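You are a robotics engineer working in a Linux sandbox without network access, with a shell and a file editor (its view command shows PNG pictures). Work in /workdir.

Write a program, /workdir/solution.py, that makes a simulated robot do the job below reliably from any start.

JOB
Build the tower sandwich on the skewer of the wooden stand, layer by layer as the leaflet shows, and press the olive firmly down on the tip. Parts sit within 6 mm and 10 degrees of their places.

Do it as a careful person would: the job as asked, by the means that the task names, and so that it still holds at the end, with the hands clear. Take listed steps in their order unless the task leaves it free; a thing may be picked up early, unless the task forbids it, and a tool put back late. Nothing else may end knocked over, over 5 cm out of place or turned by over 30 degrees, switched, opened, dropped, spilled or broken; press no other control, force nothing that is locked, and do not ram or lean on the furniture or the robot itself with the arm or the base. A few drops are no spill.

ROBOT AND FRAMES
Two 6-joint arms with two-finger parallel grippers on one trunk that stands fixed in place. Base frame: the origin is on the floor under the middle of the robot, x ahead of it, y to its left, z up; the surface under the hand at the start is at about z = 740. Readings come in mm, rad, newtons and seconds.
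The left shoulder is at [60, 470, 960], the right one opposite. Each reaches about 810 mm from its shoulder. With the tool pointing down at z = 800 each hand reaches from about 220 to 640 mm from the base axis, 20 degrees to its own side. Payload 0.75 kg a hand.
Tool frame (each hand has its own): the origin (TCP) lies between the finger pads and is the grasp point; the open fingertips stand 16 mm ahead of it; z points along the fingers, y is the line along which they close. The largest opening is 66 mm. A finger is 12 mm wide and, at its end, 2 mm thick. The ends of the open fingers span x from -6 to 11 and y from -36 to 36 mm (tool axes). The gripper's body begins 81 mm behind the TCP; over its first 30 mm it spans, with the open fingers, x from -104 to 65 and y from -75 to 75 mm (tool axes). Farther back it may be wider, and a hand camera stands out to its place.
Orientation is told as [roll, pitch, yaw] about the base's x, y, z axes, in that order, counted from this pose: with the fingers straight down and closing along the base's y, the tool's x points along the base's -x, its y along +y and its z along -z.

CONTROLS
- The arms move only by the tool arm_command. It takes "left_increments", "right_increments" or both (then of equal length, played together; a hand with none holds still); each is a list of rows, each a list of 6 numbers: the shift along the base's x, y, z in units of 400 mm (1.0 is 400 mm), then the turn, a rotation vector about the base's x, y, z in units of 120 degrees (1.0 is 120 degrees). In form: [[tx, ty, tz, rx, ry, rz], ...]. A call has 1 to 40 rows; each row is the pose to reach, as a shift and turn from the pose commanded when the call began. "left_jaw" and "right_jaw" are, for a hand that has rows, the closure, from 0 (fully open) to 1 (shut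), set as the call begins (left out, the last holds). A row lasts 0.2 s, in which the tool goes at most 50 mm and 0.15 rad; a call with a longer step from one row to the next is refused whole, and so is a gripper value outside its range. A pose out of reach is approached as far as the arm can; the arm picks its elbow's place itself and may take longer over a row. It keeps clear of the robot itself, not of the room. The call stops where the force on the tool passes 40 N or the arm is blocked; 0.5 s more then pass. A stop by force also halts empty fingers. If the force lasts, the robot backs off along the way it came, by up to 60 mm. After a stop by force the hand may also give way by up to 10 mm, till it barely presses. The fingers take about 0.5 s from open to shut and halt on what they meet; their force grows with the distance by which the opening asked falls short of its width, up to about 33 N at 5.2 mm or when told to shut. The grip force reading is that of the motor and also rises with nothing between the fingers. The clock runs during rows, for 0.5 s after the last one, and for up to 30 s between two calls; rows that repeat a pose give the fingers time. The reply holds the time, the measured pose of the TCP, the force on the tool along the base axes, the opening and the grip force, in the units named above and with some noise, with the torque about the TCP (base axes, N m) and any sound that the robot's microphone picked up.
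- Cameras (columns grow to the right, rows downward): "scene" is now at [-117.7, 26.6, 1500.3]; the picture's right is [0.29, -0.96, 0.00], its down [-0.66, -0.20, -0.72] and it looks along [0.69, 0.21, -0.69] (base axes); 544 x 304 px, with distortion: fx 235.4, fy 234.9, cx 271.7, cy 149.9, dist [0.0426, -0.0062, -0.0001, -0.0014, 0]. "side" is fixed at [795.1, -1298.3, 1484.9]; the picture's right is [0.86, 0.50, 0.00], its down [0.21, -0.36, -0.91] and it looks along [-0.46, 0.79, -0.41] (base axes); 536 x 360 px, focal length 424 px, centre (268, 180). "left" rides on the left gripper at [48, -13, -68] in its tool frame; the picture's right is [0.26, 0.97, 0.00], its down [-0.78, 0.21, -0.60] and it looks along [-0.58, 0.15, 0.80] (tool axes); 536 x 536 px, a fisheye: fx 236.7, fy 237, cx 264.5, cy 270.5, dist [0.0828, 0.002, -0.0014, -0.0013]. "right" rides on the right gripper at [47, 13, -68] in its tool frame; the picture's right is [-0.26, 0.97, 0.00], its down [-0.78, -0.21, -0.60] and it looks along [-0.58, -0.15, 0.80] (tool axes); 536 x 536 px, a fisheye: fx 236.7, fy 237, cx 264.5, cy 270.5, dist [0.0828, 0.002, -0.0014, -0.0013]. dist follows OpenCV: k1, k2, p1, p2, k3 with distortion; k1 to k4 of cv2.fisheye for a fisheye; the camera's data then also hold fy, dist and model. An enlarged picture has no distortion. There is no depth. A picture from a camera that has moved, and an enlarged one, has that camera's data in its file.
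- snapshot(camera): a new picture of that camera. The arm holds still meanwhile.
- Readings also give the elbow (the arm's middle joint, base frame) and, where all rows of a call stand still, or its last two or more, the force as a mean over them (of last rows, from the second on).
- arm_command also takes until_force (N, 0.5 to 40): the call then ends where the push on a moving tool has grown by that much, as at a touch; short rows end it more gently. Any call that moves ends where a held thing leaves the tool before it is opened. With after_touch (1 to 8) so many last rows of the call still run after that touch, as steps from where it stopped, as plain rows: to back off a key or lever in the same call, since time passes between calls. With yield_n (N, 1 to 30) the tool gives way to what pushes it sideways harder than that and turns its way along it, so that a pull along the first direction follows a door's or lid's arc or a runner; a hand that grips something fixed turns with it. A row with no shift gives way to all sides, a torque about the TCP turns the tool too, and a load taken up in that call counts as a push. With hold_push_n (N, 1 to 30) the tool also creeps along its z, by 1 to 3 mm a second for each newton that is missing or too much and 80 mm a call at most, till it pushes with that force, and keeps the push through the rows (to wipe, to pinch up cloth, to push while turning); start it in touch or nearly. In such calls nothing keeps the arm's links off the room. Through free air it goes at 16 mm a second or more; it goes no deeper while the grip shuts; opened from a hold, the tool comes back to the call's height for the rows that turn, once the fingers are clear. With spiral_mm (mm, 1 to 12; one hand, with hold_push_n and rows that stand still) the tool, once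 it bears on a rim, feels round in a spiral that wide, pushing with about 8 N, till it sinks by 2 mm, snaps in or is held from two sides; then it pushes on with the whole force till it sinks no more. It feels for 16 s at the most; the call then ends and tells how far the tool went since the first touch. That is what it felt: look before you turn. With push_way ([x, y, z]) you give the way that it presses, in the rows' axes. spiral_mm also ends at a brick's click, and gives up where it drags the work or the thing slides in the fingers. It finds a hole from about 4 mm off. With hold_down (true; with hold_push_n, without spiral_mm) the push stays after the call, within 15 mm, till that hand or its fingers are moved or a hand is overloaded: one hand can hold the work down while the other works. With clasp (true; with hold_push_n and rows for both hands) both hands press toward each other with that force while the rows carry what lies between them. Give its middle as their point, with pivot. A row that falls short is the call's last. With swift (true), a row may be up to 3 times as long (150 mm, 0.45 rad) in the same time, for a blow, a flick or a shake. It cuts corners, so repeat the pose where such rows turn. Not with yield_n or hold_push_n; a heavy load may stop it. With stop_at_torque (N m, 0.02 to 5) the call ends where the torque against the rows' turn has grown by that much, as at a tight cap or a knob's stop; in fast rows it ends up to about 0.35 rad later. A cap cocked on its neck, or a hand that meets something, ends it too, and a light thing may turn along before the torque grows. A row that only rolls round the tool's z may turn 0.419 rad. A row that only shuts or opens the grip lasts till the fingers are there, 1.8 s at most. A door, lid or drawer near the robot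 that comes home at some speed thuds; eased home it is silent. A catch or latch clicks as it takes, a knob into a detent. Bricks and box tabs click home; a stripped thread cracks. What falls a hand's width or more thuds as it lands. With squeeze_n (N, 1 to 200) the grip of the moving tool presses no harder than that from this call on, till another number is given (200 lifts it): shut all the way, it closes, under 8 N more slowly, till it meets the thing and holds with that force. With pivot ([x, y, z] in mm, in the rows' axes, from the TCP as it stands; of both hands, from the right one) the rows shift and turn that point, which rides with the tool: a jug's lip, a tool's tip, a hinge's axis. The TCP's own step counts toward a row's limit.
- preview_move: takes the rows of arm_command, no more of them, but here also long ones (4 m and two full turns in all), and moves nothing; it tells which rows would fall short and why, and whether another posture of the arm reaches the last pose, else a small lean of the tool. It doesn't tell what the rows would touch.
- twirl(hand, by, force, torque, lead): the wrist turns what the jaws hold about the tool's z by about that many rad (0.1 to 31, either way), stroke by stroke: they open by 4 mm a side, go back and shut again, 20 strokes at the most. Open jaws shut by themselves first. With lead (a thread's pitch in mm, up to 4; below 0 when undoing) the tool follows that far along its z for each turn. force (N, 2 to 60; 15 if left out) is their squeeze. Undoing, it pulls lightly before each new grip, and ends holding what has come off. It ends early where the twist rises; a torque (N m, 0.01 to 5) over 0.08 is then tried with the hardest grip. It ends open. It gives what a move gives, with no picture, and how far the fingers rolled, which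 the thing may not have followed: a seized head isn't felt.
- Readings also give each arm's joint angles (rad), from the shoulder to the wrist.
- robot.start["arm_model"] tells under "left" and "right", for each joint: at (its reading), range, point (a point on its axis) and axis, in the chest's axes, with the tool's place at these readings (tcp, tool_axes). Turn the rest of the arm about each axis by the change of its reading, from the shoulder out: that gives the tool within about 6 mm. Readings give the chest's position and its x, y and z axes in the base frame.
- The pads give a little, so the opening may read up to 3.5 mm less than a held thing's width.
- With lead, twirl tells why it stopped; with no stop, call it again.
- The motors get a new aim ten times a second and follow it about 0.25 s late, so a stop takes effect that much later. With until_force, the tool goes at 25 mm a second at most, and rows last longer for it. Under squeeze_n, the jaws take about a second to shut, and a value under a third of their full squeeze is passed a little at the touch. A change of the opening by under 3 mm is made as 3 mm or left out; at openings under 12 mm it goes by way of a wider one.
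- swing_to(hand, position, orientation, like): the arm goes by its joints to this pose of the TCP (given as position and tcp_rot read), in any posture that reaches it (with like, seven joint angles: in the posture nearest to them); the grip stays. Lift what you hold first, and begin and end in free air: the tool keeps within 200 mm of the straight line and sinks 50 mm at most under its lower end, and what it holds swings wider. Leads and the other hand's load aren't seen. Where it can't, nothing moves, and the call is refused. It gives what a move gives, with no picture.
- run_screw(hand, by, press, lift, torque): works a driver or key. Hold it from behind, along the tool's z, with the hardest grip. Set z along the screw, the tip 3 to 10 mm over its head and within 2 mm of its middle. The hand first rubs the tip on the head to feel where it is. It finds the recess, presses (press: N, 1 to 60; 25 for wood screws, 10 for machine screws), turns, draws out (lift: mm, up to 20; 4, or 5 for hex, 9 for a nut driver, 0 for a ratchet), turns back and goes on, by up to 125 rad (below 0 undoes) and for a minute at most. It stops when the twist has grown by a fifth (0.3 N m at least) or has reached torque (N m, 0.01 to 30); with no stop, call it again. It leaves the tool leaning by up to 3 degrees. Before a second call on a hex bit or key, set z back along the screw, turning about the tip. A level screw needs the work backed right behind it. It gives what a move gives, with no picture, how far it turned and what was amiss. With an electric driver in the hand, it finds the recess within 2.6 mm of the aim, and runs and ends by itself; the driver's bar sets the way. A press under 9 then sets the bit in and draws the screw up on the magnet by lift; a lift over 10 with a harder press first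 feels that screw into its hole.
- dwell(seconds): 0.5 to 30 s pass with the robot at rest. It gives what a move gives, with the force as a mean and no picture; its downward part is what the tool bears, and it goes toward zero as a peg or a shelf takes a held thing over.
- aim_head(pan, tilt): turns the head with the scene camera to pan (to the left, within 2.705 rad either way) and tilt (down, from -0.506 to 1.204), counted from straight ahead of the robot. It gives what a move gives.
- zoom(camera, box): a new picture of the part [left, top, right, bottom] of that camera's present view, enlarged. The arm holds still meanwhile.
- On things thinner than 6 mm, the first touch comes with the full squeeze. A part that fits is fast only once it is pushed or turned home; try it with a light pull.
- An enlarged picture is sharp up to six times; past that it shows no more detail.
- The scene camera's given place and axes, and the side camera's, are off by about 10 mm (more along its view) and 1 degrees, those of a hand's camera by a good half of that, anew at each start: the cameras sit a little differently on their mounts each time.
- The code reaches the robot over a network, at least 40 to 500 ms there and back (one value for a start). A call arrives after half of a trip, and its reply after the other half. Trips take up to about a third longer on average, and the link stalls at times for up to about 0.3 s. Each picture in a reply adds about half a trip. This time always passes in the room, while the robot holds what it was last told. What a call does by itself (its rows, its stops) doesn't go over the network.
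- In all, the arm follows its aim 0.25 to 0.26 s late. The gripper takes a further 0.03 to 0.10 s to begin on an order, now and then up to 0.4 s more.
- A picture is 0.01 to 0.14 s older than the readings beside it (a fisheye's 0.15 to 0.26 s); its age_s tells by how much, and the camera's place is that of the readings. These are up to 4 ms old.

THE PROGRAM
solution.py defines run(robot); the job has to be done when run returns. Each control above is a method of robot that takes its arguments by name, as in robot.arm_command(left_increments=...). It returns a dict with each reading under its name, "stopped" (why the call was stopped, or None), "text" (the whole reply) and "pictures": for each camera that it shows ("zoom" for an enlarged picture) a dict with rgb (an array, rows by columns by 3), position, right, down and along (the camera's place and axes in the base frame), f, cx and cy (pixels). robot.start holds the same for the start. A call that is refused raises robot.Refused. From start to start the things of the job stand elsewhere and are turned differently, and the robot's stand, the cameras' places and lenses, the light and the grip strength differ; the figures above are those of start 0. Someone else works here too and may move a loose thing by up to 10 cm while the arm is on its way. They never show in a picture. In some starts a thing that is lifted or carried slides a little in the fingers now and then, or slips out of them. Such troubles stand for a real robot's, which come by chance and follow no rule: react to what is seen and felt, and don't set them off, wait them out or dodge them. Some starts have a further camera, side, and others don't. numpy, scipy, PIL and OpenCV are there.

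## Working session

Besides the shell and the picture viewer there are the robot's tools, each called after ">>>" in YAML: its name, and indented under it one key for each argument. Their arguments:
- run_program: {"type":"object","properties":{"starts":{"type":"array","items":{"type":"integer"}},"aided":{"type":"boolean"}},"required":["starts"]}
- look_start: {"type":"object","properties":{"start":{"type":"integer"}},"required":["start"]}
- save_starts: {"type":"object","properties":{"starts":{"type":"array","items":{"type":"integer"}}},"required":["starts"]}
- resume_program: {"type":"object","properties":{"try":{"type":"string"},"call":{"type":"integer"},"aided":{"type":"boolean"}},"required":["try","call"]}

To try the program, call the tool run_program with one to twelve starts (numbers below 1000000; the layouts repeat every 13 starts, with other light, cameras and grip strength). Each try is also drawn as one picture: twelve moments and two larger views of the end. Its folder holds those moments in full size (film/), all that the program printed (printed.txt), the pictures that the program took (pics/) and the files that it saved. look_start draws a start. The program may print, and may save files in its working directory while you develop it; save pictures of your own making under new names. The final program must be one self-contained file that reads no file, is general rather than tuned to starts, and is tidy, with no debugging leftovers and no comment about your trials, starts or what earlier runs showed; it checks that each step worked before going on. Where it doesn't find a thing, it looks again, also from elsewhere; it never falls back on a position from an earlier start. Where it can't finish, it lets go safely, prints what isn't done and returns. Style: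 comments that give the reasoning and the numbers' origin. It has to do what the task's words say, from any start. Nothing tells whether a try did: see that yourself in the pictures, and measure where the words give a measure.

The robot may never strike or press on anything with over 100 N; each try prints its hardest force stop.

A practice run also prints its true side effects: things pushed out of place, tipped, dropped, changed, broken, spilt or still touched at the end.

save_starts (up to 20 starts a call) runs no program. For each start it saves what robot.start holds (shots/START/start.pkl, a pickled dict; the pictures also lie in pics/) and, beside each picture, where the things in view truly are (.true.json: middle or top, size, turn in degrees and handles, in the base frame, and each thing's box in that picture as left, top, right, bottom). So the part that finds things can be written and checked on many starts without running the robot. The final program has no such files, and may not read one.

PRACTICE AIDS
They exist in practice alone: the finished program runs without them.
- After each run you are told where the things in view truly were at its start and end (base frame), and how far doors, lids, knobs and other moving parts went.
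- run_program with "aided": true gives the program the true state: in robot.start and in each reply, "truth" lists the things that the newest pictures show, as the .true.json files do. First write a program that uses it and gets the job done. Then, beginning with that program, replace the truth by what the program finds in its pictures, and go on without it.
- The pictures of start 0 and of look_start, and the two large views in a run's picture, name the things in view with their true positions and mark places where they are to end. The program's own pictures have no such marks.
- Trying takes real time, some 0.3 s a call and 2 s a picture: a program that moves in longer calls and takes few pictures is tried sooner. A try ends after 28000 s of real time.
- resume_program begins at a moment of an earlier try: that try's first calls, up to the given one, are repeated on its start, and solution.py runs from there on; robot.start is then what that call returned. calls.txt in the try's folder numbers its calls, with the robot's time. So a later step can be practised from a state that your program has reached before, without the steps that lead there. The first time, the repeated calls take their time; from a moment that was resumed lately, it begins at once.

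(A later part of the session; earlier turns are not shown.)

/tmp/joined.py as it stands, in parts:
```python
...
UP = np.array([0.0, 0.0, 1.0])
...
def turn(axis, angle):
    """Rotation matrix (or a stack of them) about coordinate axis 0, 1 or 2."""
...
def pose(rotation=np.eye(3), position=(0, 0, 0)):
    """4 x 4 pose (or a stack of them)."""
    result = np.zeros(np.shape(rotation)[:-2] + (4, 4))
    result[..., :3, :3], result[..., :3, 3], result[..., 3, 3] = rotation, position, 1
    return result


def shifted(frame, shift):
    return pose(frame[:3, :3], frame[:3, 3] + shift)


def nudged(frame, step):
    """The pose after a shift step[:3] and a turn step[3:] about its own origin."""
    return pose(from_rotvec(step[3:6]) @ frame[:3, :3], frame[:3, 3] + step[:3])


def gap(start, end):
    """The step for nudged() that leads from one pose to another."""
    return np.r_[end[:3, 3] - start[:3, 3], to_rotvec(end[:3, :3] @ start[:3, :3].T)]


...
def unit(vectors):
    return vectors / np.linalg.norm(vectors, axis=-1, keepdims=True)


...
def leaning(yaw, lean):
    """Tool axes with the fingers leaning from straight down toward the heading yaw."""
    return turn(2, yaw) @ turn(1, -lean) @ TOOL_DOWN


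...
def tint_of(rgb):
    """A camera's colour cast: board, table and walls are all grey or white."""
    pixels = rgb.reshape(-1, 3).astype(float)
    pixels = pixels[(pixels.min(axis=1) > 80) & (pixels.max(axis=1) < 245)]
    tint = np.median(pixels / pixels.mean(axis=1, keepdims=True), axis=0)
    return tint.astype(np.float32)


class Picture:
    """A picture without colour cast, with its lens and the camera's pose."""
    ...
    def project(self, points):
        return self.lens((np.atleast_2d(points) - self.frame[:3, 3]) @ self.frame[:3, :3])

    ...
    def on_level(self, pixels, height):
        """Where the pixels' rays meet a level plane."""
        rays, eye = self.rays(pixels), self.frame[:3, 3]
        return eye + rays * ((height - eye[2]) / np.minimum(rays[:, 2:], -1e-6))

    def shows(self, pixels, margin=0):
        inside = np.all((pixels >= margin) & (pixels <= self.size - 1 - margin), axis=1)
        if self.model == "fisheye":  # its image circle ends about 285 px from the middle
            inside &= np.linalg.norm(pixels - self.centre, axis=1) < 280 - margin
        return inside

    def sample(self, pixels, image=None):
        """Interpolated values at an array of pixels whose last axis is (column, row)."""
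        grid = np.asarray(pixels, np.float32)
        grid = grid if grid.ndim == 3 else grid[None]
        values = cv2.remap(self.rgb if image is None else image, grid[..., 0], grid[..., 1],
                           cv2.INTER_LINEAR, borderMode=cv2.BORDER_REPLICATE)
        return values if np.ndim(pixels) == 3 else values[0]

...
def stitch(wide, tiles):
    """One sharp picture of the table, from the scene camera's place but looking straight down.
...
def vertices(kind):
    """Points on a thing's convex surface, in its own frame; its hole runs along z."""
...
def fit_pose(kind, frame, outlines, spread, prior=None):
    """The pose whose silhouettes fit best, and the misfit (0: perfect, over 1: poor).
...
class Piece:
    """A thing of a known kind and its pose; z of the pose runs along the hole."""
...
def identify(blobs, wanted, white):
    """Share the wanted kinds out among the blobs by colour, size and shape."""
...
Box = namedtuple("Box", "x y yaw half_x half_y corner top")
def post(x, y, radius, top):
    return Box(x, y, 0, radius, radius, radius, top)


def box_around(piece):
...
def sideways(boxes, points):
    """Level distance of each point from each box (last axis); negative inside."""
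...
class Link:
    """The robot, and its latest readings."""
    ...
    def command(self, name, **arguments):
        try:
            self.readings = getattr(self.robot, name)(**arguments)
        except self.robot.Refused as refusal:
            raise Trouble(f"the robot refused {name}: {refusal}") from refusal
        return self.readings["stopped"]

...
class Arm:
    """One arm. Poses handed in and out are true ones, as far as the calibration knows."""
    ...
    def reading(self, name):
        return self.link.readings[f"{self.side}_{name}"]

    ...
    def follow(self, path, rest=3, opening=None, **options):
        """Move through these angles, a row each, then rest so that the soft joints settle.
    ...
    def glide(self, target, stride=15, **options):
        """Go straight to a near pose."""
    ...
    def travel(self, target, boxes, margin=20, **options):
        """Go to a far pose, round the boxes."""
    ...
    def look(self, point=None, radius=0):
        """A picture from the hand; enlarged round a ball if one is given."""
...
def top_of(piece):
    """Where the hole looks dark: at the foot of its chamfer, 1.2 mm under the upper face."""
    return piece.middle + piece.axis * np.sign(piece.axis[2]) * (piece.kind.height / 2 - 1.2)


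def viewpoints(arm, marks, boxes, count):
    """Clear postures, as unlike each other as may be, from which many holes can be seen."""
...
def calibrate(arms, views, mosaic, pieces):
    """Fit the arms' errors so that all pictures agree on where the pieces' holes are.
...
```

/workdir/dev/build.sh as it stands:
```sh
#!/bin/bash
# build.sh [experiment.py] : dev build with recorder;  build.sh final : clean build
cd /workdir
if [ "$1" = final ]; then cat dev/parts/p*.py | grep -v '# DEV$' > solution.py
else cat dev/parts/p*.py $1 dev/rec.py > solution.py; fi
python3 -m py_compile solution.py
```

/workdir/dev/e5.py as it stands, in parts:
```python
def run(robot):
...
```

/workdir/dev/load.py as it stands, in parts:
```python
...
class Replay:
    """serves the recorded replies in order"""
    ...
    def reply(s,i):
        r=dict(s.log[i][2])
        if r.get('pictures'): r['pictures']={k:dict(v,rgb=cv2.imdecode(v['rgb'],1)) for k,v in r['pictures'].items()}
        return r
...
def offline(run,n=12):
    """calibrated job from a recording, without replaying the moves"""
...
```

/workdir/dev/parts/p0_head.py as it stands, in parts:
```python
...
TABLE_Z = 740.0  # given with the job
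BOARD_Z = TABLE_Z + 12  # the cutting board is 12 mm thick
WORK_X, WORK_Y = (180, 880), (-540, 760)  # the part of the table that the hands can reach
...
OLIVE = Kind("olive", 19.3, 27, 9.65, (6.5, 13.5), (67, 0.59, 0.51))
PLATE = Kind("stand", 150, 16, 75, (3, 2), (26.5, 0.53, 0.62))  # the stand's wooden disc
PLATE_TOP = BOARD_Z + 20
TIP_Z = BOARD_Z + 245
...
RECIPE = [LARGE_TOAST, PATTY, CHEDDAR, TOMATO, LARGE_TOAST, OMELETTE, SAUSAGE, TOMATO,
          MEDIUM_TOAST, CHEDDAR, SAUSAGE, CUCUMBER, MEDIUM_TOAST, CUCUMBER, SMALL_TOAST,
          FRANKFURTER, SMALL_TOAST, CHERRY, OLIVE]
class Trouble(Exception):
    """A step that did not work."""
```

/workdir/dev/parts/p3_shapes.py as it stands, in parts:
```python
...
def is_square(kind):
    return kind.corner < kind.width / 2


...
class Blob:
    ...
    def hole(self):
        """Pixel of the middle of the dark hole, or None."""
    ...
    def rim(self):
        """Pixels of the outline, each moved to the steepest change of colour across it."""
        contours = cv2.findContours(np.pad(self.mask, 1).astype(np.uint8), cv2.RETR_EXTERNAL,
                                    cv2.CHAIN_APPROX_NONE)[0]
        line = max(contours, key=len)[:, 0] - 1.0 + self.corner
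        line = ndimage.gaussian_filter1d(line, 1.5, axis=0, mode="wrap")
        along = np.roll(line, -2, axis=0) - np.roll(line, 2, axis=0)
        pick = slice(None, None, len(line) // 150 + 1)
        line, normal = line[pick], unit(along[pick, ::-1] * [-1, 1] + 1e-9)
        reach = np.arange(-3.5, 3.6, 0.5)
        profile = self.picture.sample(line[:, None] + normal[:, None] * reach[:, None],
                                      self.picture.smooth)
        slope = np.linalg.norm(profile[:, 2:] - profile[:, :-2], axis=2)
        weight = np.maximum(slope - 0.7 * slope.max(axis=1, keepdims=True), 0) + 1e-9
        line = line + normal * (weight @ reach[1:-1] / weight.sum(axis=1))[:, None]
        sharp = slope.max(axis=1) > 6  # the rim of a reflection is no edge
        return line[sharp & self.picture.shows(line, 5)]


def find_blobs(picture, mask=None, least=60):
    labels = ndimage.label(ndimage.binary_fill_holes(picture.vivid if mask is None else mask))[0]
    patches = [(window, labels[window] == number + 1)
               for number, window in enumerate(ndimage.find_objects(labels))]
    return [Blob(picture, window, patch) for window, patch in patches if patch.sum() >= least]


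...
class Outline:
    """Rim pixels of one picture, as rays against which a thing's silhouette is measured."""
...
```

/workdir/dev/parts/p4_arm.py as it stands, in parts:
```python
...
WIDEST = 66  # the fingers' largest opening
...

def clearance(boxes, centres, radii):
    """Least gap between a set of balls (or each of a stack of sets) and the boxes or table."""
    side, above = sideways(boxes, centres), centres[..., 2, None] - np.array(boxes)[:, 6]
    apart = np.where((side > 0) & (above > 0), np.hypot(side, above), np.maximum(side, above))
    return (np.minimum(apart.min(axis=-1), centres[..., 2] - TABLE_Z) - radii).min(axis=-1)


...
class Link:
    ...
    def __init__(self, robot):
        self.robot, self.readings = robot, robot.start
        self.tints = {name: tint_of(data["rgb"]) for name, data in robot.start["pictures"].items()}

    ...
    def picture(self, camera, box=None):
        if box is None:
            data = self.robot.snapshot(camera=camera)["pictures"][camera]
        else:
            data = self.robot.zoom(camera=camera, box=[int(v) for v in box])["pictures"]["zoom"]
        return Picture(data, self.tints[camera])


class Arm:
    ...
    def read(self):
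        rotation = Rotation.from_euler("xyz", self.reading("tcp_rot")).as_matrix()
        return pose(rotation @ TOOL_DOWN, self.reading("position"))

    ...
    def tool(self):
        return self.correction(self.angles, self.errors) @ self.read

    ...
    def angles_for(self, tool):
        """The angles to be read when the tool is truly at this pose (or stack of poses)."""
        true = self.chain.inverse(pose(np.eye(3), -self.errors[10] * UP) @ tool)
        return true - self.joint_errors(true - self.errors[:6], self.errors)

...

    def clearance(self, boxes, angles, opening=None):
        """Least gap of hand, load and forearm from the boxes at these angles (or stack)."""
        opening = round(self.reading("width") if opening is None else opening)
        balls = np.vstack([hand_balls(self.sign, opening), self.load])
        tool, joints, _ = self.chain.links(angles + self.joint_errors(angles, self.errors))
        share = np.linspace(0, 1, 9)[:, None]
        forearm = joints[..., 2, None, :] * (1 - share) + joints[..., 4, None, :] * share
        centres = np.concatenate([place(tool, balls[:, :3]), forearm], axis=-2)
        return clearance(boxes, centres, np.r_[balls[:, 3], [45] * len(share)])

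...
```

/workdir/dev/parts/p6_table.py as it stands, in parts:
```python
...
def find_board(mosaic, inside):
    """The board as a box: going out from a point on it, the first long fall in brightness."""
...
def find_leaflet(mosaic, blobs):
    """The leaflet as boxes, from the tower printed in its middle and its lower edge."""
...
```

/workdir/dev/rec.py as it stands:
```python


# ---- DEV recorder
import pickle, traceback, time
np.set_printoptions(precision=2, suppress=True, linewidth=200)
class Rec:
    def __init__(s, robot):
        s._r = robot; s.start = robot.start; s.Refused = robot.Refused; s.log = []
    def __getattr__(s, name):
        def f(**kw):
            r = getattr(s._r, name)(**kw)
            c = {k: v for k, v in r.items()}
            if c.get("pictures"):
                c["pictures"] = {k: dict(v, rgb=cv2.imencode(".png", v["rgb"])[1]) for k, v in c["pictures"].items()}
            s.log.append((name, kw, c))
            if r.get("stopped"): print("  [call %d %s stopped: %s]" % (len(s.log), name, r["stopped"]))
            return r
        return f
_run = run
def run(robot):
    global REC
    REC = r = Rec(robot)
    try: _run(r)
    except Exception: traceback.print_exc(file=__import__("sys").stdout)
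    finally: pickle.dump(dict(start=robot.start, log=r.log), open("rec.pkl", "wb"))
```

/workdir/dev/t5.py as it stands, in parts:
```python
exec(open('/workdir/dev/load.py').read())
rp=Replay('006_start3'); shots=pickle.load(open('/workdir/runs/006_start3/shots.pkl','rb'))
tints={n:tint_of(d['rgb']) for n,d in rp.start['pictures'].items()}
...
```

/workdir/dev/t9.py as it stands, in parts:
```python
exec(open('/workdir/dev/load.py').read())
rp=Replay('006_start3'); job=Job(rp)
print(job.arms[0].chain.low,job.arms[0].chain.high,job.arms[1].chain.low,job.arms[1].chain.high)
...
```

```bash
cd /workdir && cat > dev/parts/p7_grips.py <<'E'


# ---------------------------------------------------------------- choosing a grip

PINCH = np.array([2.7, 0, 10])  # the point between the pads at which a piece's middle is held
FINGERTIP = np.array([[-2.2, 0, 15.7], [7.7, 0, 15.7]])  # the corners of a finger's end
# A lean is the angle between the fingers and a piece's hole. At 0.87 rad the block on the hand's
# back passes the skewer by 9 mm while the hand camera is still 17 mm over the board.
BEST_LEAN = 0.87
THREADING_LEANS = (BEST_LEAN, 0.94, 1.0, 0.78, 0.65, 1.2, 1.4)
CARRYING_LEANS = (BEST_LEAN, 0.94, 1.0, 0.78, 0.65, 0.5, 0.3, 0.1, -0.2, -0.5, -0.75)
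HOVER = 45  # the hand looks at a piece from this far over the pose in which it grips it

# A way to grip: `frame` is the piece's pose, turned about its hole to face the hand.
Grip = namedtuple("Grip", "cost arm lean frame")


def hand_on(kind, lean):
    """Tool pose in a piece's frame. The fingertips end 2 mm short of the piece's underside,
    so that they touch neither the board nor the layer below."""
    rotation = leaning(0, lean)
    depth = -((FINGERTIP - PINCH) @ rotation[2]).min()
    return pose(rotation, max(0, depth + 2 - kind.height / 2) * UP - rotation @ PINCH)


def opening_for(kind):
    return min(kind.width + 14, WIDEST)


def raised(tool, height):
    """The pose (or stack) lifted as steeply as the open fingers can pass a piece's sides."""
    closing = tool[..., :3, 1]
    return pose(tool[..., :3, :3], tool[..., :3, 3] + height * unit(UP - closing * closing[..., 2:]))


def path_costs(arm, paths, ground, things, opening):
    """Cost of each of some paths (poses along the second axis); infinite if it can't be run.

    The fingertips are meant to come near the `ground`, but should keep off the `things`.
    """
    angles = arm.angles_for(paths)
    slack = arm.slack(angles).min(axis=1)
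    costs = np.where(slack > 0, 2 * np.maximum(1 - slack / 0.3, 0) ** 2, np.inf)
    usable = np.flatnonzero(slack > 0)
    if len(usable):
        room = arm.clearance(things, angles[usable], opening, table=False).min(axis=1)
        free = (room > 2) & (arm.clearance(ground, angles[usable], opening).min(axis=1) > 1.2)
        costs[usable] += np.where(free, 5 * np.maximum(1 - room / 12, 0) ** 2, np.inf)
    return costs


def grips_on(arm, piece, leans, ground, things):
    """The ways in which an arm can grip a piece where it lies."""
    if is_square(piece.kind):  # by two sides; closing, the jaws turn it by what they are askew
        turns = [(side * np.pi / 2 + skew, 60 * skew ** 2)
                 for side in range(4) for skew in (0, -0.1, 0.1, -0.2, 0.2, -0.3, 0.3)]
    else:
        turns = [(heading, 0) for heading in np.radians(np.arange(0, 360, 7.5))]
    ends = [piece.frame]
    if piece.tilt > 1 and piece.kind is not OLIVE:  # on its side, either end may come up
        ends.append(piece.frame @ pose(turn(0, np.pi)))
    frames = np.array([end @ pose(turn(2, heading)) for end in ends for heading, _ in turns])
    handicaps = np.array([handicap for _ in ends for _, handicap in turns])
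    # With the jaws closing aslant, one finger would push the piece along the board.
    handicaps = handicaps + 10 * frames[:, 2, 1] ** 2
    grips = []
    for lean in leans:
        tools = frames @ hand_on(piece.kind, lean)
        paths = np.stack([raised(tools, height) for height in (0, 12, 27, HOVER)], axis=1)
        costs = path_costs(arm, paths, ground, things, opening_for(piece.kind))
        costs += handicaps + 4 * abs(lean - BEST_LEAN)
        grips += [Grip(cost, arm, lean, frame) for cost, frame in zip(costs, frames) if cost < np.inf]
    return grips
E
python3 - <<'E'
p='dev/parts/p4_arm.py'; s=open(p).read()
s=s.replace('''def clearance(boxes, centres, radii):
    """Least gap between a set of balls (or each of a stack of sets) and the boxes or table."""''','''def clearance(boxes, centres, radii, table=True):
    """Least gap between a set of balls (or each of a stack of sets) and the boxes or table."""''')
s=s.replace('''    return (np.minimum(apart.min(axis=-1), centres[..., 2] - TABLE_Z) - radii).min(axis=-1)''','''    floor = centres[..., 2] - TABLE_Z if table else np.inf
    return (np.minimum(apart.min(axis=-1), floor) - radii).min(axis=-1)''')
s=s.replace("def clearance(self, boxes, angles, opening=None):","def clearance(self, boxes, angles, opening=None, table=True):")
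s=s.replace("np.r_[balls[:, 3], [45] * len(share)])","np.r_[balls[:, 3], [45] * len(share)], table)")
open(p,'w').write(s)

p='dev/parts/p3_shapes.py'; s=open(p).read()
s=s.replace('''        reach = np.arange(-3.5, 3.6, 0.5)
''','''        reach = np.linspace(-1, 1, 21) * max(3.5, np.sqrt(self.area) / 35)
''')
s+='''

def outline_of(picture, piece, leeway):
    """A piece's outline in a close picture, within `leeway` mm of where it is expected."""
    corners = picture.project(piece.surface)
    scale = picture.focal[0] / np.linalg.norm(piece.middle - picture.frame[:3, 3])
    expected = np.zeros(picture.rgb.shape[:2], np.uint8)
    cv2.fillConvexPoly(expected, cv2.convexHull(corners.astype(np.int32)), 1)
    near = cv2.distanceTransform(1 - expected, cv2.DIST_L2, 3) < leeway * scale
    hue = cv2.cvtColor(picture.smooth, cv2.COLOR_RGB2HSV)[..., 0]
    alike = np.abs((hue - piece.kind.colour[0] + 180) % 360 - 180) < 14 + 0.5 * piece.kind.colour[0]
    blobs = [blob for blob in find_blobs(picture, picture.vivid & alike & near, expected.sum() / 4)
             if len(blob.rim) > 20]
    if not blobs:
        raise Trouble(f"the {piece.kind.name} isn't where it should be")
    blob = max(blobs, key=lambda blob: expected[blob.window][blob.mask].sum())
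    return Outline(picture, blob.rim, piece.middle)
'''
open(p,'w').write(s)

p='dev/parts/p6_table.py'; s=open(p).read()
s+='''

def grain_of(mosaic, stand):
    """Heading of the wood's grain: the lines along which the disc's brightness is most even."""
    span = np.arange(-62.0, 63)
    offsets = np.stack(np.meshgrid(span, span), axis=-1).reshape(-1, 2)
    offsets = offsets[np.linalg.norm(offsets, axis=1) < 62]
    pixels = mosaic.project(np.c_[stand + offsets, np.full(len(offsets), PLATE_TOP)])
    skewer = mosaic.project([(*stand, PLATE_TOP), (*stand, TIP_Z)])
    across = unit(skewer[1] - skewer[0])[::-1] * [1, -1]
    wood = np.abs((pixels - skewer[0]) @ across) > 7
    offsets, values = offsets[wood], mosaic.sample(pixels[wood]).mean(axis=1)
    headings, contrasts = np.radians(np.arange(0, 180, 0.5)), []
    for heading in headings:
        line = np.round(offsets @ [-np.sin(heading), np.cos(heading)] / 2).astype(int) + 31
        means = np.bincount(line, values) / np.maximum(np.bincount(line), 1)
        contrasts.append(np.var(means[line]))
    return headings[np.argmax(contrasts)]


def sight_skewer(picture, stand, foot, leeway):
    """Where a close picture shows the skewer: a level direction across the line of sight, the
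    skewer's offset from `stand` along it, and how clear that is (0 to 1).

    Chrome mirrors the room, so only its shape tells: a shaft 5 mm thick, down to `foot`,
    that narrows over its last 8 mm to a flat of 2.2 mm.
    """
    across = unit(np.cross(np.r_[stand, 0] - picture.frame[:3, 3], UP))
    pitch = 0.1
    offsets = np.arange(-leeway - 4, leeway + 4, pitch)
    depths = np.arange(1.5, min(TIP_Z - foot, 50), 0.25)
    grid = np.r_[stand, TIP_Z] + offsets[:, None] * across - depths[:, None, None] * UP
    pixels = picture.project(grid.reshape(-1, 3))
    grey = picture.sample(pixels.reshape(len(depths), -1, 2), picture.smooth).mean(axis=2)
    # Averaging along the shaft keeps its edges and blurs the print and grain behind it.
    slope = ndimage.gaussian_filter(np.log(grey + 20), (2, 1), order=(0, 1)) / pitch
    edges = np.tanh(np.abs(slope) / 0.2) * picture.shows(pixels, 2).reshape(grey.shape)
    halves = np.minimum(1.1 + 1.4 * depths / 8, 2.5)
    middles = np.arange(-leeway, leeway, pitch / 2)

    def along(side, outside=0.0):
        return np.array([np.interp(middles + side * (half + outside), offsets, row)
                         for half, row in zip(halves, edges)])

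    # An outline is an edge with calm outside it; that tells it from the streaks within.
    weights = np.where(depths < 9, 2.0, 1.0)
    scores = sum(np.average(along(side) - 0.7 * along(side, 0.7), axis=0, weights=weights)
                 for side in (-1, 1)) / 2
    scores = ndimage.gaussian_filter1d(scores, 2)
    return across[:2], middles[np.argmax(scores)], scores.max(), scores  # DEV
    return across[:2], middles[np.argmax(scores)], scores.max()
'''
open(p,'w').write(s)
E
cat > dev/t4.py <<'E'
exec(open('/workdir/dev/load.py').read())
rp=Replay('006_start3'); shots=pickle.load(open('/workdir/runs/006_start3/shots.pkl','rb'))
tints={n:tint_of(d['rgb']) for n,d in rp.start['pictures'].items()}
for name,fr,i,side,cam in shots:
    if name!='tip': continue
    r=rp.reply(i); P=Picture(r['pictures']['zoom'],tints[side]); P.frame=shifted(cam,[0,0,-1.2])
    for foot in(800,975):
        a,o,c,sc=sight_skewer(P,np.array([449.4,93.6]),foot,8); k=np.argmax(sc); s2=sc.copy(); s2[max(k-20,0):k+20]=-1
        print(i,foot,'%.2f %.2f second %.2f at %.1f'%(o,c,s2.max(),np.argmax(s2)*.05-8))
job=offline('006_start3'); print(np.degrees(grain_of(job.mosaic,np.array([449.2,93.4]))))
E
python3 dev/t4.py
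```

```text
112 800 -0.25 0.59 second 0.28 at 1.3
112 975 -0.25 0.57 second 0.37 at 2.2
114 800 -0.00 0.66 second 0.28 at -2.8
114 975 0.05 0.65 second 0.21 at -3.0
116 800 -0.15 0.71 second 0.33 at 3.6
116 975 -0.10 0.75 second 0.29 at 3.6
119 800 0.05 0.56 second 0.32 at -1.3
119 975 -0.00 0.62 second 0.46 at -1.3
121 800 -0.00 0.82 second 0.27 at -1.8
121 975 -0.05 0.92 second 0.25 at -1.8
123 800 -0.30 0.83 second 0.32 at -3.1
123 975 -0.35 0.76 second 0.30 at -3.1
87.5
```

```bash
cd /workdir && sed -i '/scores.max(), scores  # DEV/d' dev/parts/p6_table.py && cat > dev/parts/p8_job.py <<'E'


# ---------------------------------------------------------------- the job

SQUEEZE = 5  # N; soft food keeps a dent from about 7 N on


def upright(x, y, z, heading=0.0):
    return pose(turn(2, heading), (x, y, z))


def heading_of(frame):
    return np.arctan2(frame[1, 0], frame[0, 0])


class Job:
    def __init__(self, robot):
        self.link = Link(robot)
        self.arms = [Arm(self.link, "left"), Arm(self.link, "right")]
        self.scene_error = np.zeros(6)
        self.stand = None  # x, y of the skewer
        self.grain = 0.0  # heading of the stand's wood grain, to which the squares are laid
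        self.board = Box(500, 100, 0, 300, 650, 0, BOARD_Z)  # anywhere, until it has been seen
        self.leaflet = []
        self.pieces = []  # those that lie about
        self.layers = []  # kinds on the skewer

    # What is in the way

    @property
    def stack_top(self):
        return PLATE_TOP + sum(kind.height for kind in self.layers)

    def tower(self):
        found, top = [post(*self.stand, PLATE.width / 2, PLATE_TOP)], PLATE_TOP
        for kind in self.layers:
            top += kind.height
            found.append(post(*self.stand, np.linalg.norm(vertices(kind)[:, :2], axis=1).max(), top))
        return found

    def loose(self, without=None):
        return self.leaflet + [box_around(piece) for piece in self.pieces if piece is not without]

    def things(self, without=None):
        # The skewer counts thicker than it is, as a knock at its tip would topple the stand.
        return self.loose(without) + self.tower() + [post(*self.stand, 12, TIP_Z + 5)]

    def boxes(self):
        return [self.board] + self.things()

    # Looking

    def parking(self, arm):
        """Before its own shoulder and high up, a hand hides nothing of the table."""
        return pose(leaning(0, 0.3), (300, arm.sign * 520, 1120))

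    def park(self, arm):
        if np.linalg.norm(gap(arm.tool, self.parking(arm))[:3]) > 40:
            arm.travel(self.parking(arm), self.boxes(), rest=0)

    def clear_view(self):
        """Lift the hands over the height of skewer and leaflet, wherever those are, and park."""
        for arm in self.arms:
            arm.glide(shifted(arm.tool, UP * max(1090 - arm.tool[2, 3], 0)), rest=0)
        for arm in self.arms:
            arm.travel(self.parking(arm), [Box(500, 100, 0, 400, 700, 0, TIP_Z + 20)], rest=0)
        eye = np.array(self.link.robot.start["pictures"]["scene"]["position"])
        ahead = np.array([470, np.mean(WORK_Y), BOARD_Z]) - eye
        self.link.command("aim_head", pan=0.0, tilt=float(np.arctan2(-ahead[2], ahead[0])))
        self.link.command("dwell", seconds=0.5)

    def overview(self):
        """The table, stitched from six enlarged parts of the scene camera's view."""
        wide = self.link.picture("scene")
        tiles = []
        xs, ys = np.array([WORK_X[0], 480, WORK_X[1]]), np.linspace(*WORK_Y, 4)
        for i in range(2):
            for j in range(3):
                corners = wide.project([(x, y, BOARD_Z) for x in xs[i:i + 2] for y in ys[j:j + 2]])
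                low = np.maximum(corners.min(axis=0) - 3, 0)
                high = np.minimum(corners.max(axis=0) + 3, wide.size)
                tiles.append(self.link.picture("scene", np.r_[low, high]))
        return stitch(wide, tiles)

    def read_table(self, mosaic):
        """Bring stand, leaflet and loose pieces up to date from an overview."""
        mosaic.frame = nudged(mosaic.given, self.scene_error)
        blobs = find_blobs(mosaic, least=200)
        white = np.percentile(mosaic.rgb.mean(axis=2), 90)
        big = [blob for blob in blobs if blob.depth.max() > 55]
        if not big:
            raise Trouble("the stand isn't to be seen")
        stand = max(big, key=lambda blob: blob.depth.max())
        deepest = np.unravel_index(stand.depth.argmax(), stand.depth.shape)[::-1] + stand.corner
        middle = mosaic.on_level(deepest, PLATE_TOP - PLATE.height / 2)[0]
        self.stand = fit_pose(PLATE, upright(*middle), [Outline(mosaic, stand.rim, middle)],
                              [20, 20, 0.1, 1e-3, 1e-3, 1e-3])[0][:2, 3]
        if not self.layers:
            self.leaflet = find_leaflet(mosaic, blobs)
            self.grain = grain_of(mosaic, self.stand)
        small = [blob for blob in blobs if blob.area < 6000 and not (self.leaflet and sideways(
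            self.leaflet[:1], mosaic.on_level(blob.middle, TABLE_Z)[0])[0] < 0)]
        wanted = RECIPE[len(self.layers):]
        found = identify(small, wanted, white)
        # The tower hides what lies behind it; that is taken to lie where it was last seen.
        missing = Counter(wanted) - Counter(piece.kind for piece in found)
        shade = np.argwhere(stand.mask)[::7, ::-1] + stand.corner
        for piece in self.pieces:
            hidden = np.linalg.norm(shade - mosaic.project(piece.middle), axis=1).min() < 25
            if hidden and missing[piece.kind] and all(
                    np.linalg.norm(piece.middle - other.middle) > 20 for other in found):
                missing[piece.kind] -= 1
                found.append(piece)
        self.pieces = found
        note("table", self.stand, np.degrees(self.grain), len(found), [k.name for k in +missing])  # DEV

    def survey(self):
        for arm in self.arms:
            self.park(arm)
        self.read_table(self.overview())

    def prepare(self):
        self.clear_view()
        mosaic = self.overview()
        self.read_table(mosaic)
        marked = [p for p in self.pieces if p.blob.hole is not None and p.tilt < 0.7]
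        views = []
        for arm in self.arms:
            views.append([])
            for tool in viewpoints(arm, np.array([top_of(p) for p in marked]), self.boxes(), 12):
                arm.travel(tool, self.boxes(), margin=50)
                views[-1].append(arm.look())
            self.park(arm)
        self.scene_error, agreeing = calibrate(self.arms, views, mosaic, marked)
        self.read_table(mosaic)
        self.board = find_board(mosaic, self.stand)
        note("agreeing", agreeing, np.array(self.board), np.array(self.leaflet[:1]))  # DEV
        for a in self.arms: note(a.errors * np.r_[[1000] * 10, [1] * 4, [1000] * 3])  # DEV

    # Planning

    def threading(self, arm, kind, hand):
        """Cost and heading of the best way down the skewer, for a hand placed so on a piece."""
        headings = np.radians(np.arange(-180, 180, 3.0))
        levels = np.linspace(TIP_Z + 30, self.stack_top, 10) + kind.height / 2
        frames = pose(turn(2, headings[:, None] + 0 * levels), np.c_[[self.stand] * 10, levels])
        paths = frames @ hand
        paths = np.concatenate([paths, paths[:, -1:] @ pose(np.eye(3), -40 * UP)], axis=1)
        costs = path_costs(arm, paths, [self.board] + self.tower(),
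                           self.loose() + [post(*self.stand, 2.5, TIP_Z)], opening_for(kind))
        if is_square(kind):  # the leaflet shows the squares' sides in line
            costs += (((headings - self.grain + np.pi / 4) % (np.pi / 2) - np.pi / 4) / 0.03) ** 2
        return costs.min(), headings[np.argmin(costs)]

    def direct_grips(self, piece, arms, things):
        """Grips with which the piece can go straight onto the skewer, best first."""
        grips = []
        for arm in arms:
            for lean in THREADING_LEANS:
                cost = self.threading(arm, piece.kind, hand_on(piece.kind, lean))[0]
                if cost < np.inf:
                    grips += [grip._replace(cost=grip.cost + cost)
                              for grip in grips_on(arm, piece, [lean], [self.board], things)]
        return sorted(grips, key=lambda grip: grip.cost)

    # Picking up

    def locate(self, piece, outlines):
        """The piece's pose from close outlines; laid flat on board or table if they allow it."""
        frame, misfit = fit_pose(piece.kind, piece.frame, outlines, [15, 15, 6, 0.4, 0.4, 0.5])
        heading = heading_of(frame)
        for ground in (BOARD_Z, TABLE_Z):
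            flat = upright(*frame[:2, 3], ground + piece.kind.height / 2, heading)
            flat, flat_misfit = fit_pose(piece.kind, flat, outlines, [15, 15, 0.3, 0.002, 0.002, 0.5])
            on_board = sideways([self.board], flat[:3, 3])[0] < 0
            if on_board == (ground == BOARD_Z) and flat_misfit < misfit + 0.25:
                note("  locate flat", flat[:3, 3], "%.2f free %.2f" % (flat_misfit, misfit), frame[:3, 3], frame[:3, 2])  # DEV
                return Piece(piece.kind, flat), flat_misfit
        note("  locate free", frame[:3, 3], frame[:3, 2], "%.2f" % misfit)  # DEV
        return Piece(piece.kind, frame), misfit

    def in_hand(self, arm, held, picture=None):
        """The held piece, measured anew; its pose is in the tool frame."""
        if arm.reading("width") < held.kind.width - 8:
            raise Trouble(f"the {held.kind.name} has slipped out of the fingers")
        tool = arm.tool
        piece = Piece(held.kind, tool @ held.frame)
        picture = picture or arm.look(piece.middle, held.kind.width * 0.7 + 12)
        picture.frame = np.linalg.inv(tool) @ picture.frame
        outline = outline_of(picture, held, 12)
        # Between the pads it can slide along them and swing about their line, but little else.
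        frame, misfit = fit_pose(held.kind, held.frame, [outline], [3, 0.7, 3, 0.05, 0.3, 0.05])
        picture.frame = tool @ picture.frame
        note("  in hand", gap(held.frame, frame) * [1, 1, 1, 57.3, 57.3, 57.3], "%.2f" % misfit, "width", arm.reading("width"), arm.reading("gripper_force"))  # DEV
        return Piece(held.kind, frame)

    def take(self, piece, grip):
        """Grip a piece and lift it. Returns it with its pose in the tool frame."""
        arm, kind = grip.arm, piece.kind
        hand = hand_on(kind, grip.lean)
        things = self.things(without=piece)
        arm.travel(raised(grip.frame @ hand, HOVER), self.boxes(), opening=opening_for(kind))
        seen, outlines = piece, []
        for height in (14, 4):
            picture = arm.look(seen.middle, kind.width * 0.7 + 12)
            outlines.append(outline_of(picture, seen, 12))
            seen, misfit = self.locate(seen, outlines)
            grips = grips_on(arm, seen, [grip.lean], [self.board], things)
            if not grips:
                raise Trouble(f"the {kind.name} can't be gripped as planned")
            grip = min(grips, key=lambda other: other.cost + 20 * np.linalg.norm(
                gap(grip.frame, other.frame)[3:]))
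            arm.glide(raised(grip.frame @ hand, height))
        arm.glide(grip.frame @ hand)
        note("  at grip", gap(grip.frame @ hand, arm.tool) * [1, 1, 1, 57.3, 57.3, 57.3])  # DEV
        arm.follow([], rest=7, opening=0, squeeze_n=SQUEEZE)
        frame = np.linalg.inv(arm.tool) @ grip.frame
        frame[1, 3] = 0  # the jaws have centred it
        self.pieces.remove(piece)
        held = self.in_hand(arm, Piece(kind, frame))
        arm.load = np.array([[*held.middle, 0.6 * kind.width]])
        arm.glide(raised(arm.tool, HOVER))
        return self.in_hand(arm, held)

    # Threading

    def thread(self, arm, held):
        kind = held.kind
        arm.load = np.zeros((0, 4))
        cost, heading = self.threading(arm, kind, np.linalg.inv(held.frame))
        if cost == np.inf:
            raise Trouble(f"the {kind.name} sits awry in the fingers")
        arm.load = np.array([[*held.middle, 0.6 * kind.width]])

        def tool_at(skewer, underside):
            return upright(*skewer, underside + kind.height / 2, heading) @ np.linalg.inv(held.frame)

        skewer, sightings = self.stand, []
        aside = turn(2, heading)[:2, 1] * 45
        aside *= max((-1, 1), key=lambda side: arm.slack(arm.angles_for(
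            tool_at(skewer + side * aside, TIP_Z + 30))))
        arm.travel(tool_at(skewer + aside, TIP_Z + 30), self.boxes())
        for last in (False, True):
            picture = arm.look(np.r_[skewer, TIP_Z - 15], 30)
            sightings.append(sight_skewer(picture, skewer, self.stack_top + 3, 8))
            held = self.in_hand(arm, held)
            if not last:
                arm.glide(tool_at(skewer, TIP_Z + 18))
        across, offsets, clarity = map(np.array, zip(*sightings))
        skewer = skewer + np.linalg.solve(across, offsets)
        note("  skewer", skewer - self.stand, offsets, clarity, "heading %.0f" % np.degrees(heading))  # DEV
        for level in (8, 3, -3, -12, -25):
            arm.glide(tool_at(skewer, TIP_Z + level), stride=6)
            note("  level", level, gap(tool_at(skewer, TIP_Z + level), arm.tool) * [1, 1, 1, 57.3, 57.3, 57.3], arm.reading("force"))  # DEV
            if level in (3, -25):
                self.in_hand(arm, held)
        start, end = TIP_Z - 25, self.stack_top + 6
        for level in list(np.linspace(start, end, int((start - end) / 25) + 2)[1:]) + [self.stack_top + 0.5]:
            arm.glide(tool_at(skewer, level), stride=8, rest=1)
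            note("  level %.0f" % level, gap(tool_at(skewer, level), arm.tool) * [1, 1, 1, 57.3, 57.3, 57.3], arm.reading("force"))  # DEV
        arm.look(np.r_[skewer, self.stack_top], 50)  # DEV
        arm.follow([], rest=4, opening=opening_for(kind))
        arm.load = np.zeros((0, 4))
        self.layers.append(kind)
        arm.glide(arm.tool @ pose(np.eye(3), -40 * UP))
        arm.look(np.r_[skewer, self.stack_top], 50)  # DEV

    def add_layer(self):
        kind = RECIPE[len(self.layers)]
        self.survey()
        choices = [(grip, piece) for piece in self.pieces if piece.kind is kind
                   for grip in self.direct_grips(piece, self.arms, self.things(piece))[:1]]
        grip, piece = min(choices, key=lambda choice: choice[0].cost)
        note("LAYER", len(self.layers) + 1, str(piece), "tilt %.2f" % piece.tilt, grip.arm.side, "lean", grip.lean, "cost %.1f" % grip.cost, "heading %.0f" % np.degrees(heading_of(grip.frame)))  # DEV
        self.thread(grip.arm, self.take(piece, grip))
E
cat >> dev/rec.py <<'E'
def note(*a):
    print("%4d" % len(REC.log), *a)
E
cat >> dev/load.py <<'E'
def note(*a): print(*a)
E
cat > dev/e6.py <<'E'

def run(robot):
    job=Job(robot); job.prepare()
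    for i in range(3): job.add_layer()
    job.survey()
E
dev/build.sh dev/e6.py && cat > dev/t9.py <<'E'
exec(open('/workdir/dev/load.py').read())
job=offline('006_start3'); t=time.time(); job.read_table(job.mosaic); job.board=find_board(job.mosaic,job.stand); print(time.time()-t)
for kind in RECIPE:
    t=time.time()
    piece=[p for p in job.pieces if p.kind is kind][0]; g=job.direct_grips(piece,job.arms,job.things(piece))
    print(piece,'%.2f'%piece.tilt,len(g),[(x.arm.side,x.lean,round(x.cost,1),round(np.degrees(heading_of(x.frame)))) for x in g[:2]],'%.1fs'%(time.time()-t))
    job.pieces.remove(piece); job.layers.append(kind)
E
python3 dev/t9.py
```

```text
table [448.79  92.96] 87.5 19 []
1.053696632385254
large toast at (576, 340, 756) 0.06 0 [] 0.3s
chicken patty at (537, 221, 757) 0.01 2 [('left', 0.87, np.float64(0.6), -9), ('left', 0.87, np.float64(1.3), -16)] 0.3s
cheddar at (544, -77, 754) 0.04 0 [] 0.3s
tomato at (627, -167, 754) 0.39 34 [('right', 0.94, np.float64(0.4), 10), ('right', 0.87, np.float64(0.4), 10)] 0.3s
large toast at (505, 517, 756) 0.02 2 [('left', 0.87, np.float64(5.9), 42), ('left', 0.94, np.float64(6.4), 42)] 0.3s
omelette at (393, 296, 755) 0.18 0 [] 0.3s
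sausage at (456, -261, 755) 0.01 0 [] 0.3s
tomato at (556, -215, 755) 0.00 0 [] 0.3s
medium toast at (474, 355, 756) 0.04 0 [] 0.3s
cheddar at (419, -120, 754) 0.10 0 [] 0.3s
sausage at (324, -224, 755) 0.07 0 [] 0.3s
cucumber at (389, -238, 754) 0.07 0 [] 0.3s
medium toast at (304, 379, 756) 0.04 4 [('left', 0.78, np.float64(7.7), 118), ('left', 0.65, np.float64(7.8), -62)] 0.3s
cucumber at (376, -304, 754) 0.02 0 [] 0.3s
small toast at (364, 472, 756) 0.03 0 [] 0.3s
frankfurter at (284, 287, 758) 0.53 131 [('left', 0.87, np.float64(0.3), 178), ('left', 0.87, np.float64(0.3), 170)] 0.3s
small toast at (336, 117, 756) 0.10 0 [] 0.3s
cherry tomato at (349, -97, 760) 0.23 7 [('left', 0.87, np.float64(0.1), -37), ('left', 0.87, np.float64(0.3), -29)] 0.4s
olive at (582, 76, 763) 0.01 21 [('left', 0.87, np.float64(0.4), -76), ('left', 0.94, np.float64(0.8), -76)] 0.3s
```

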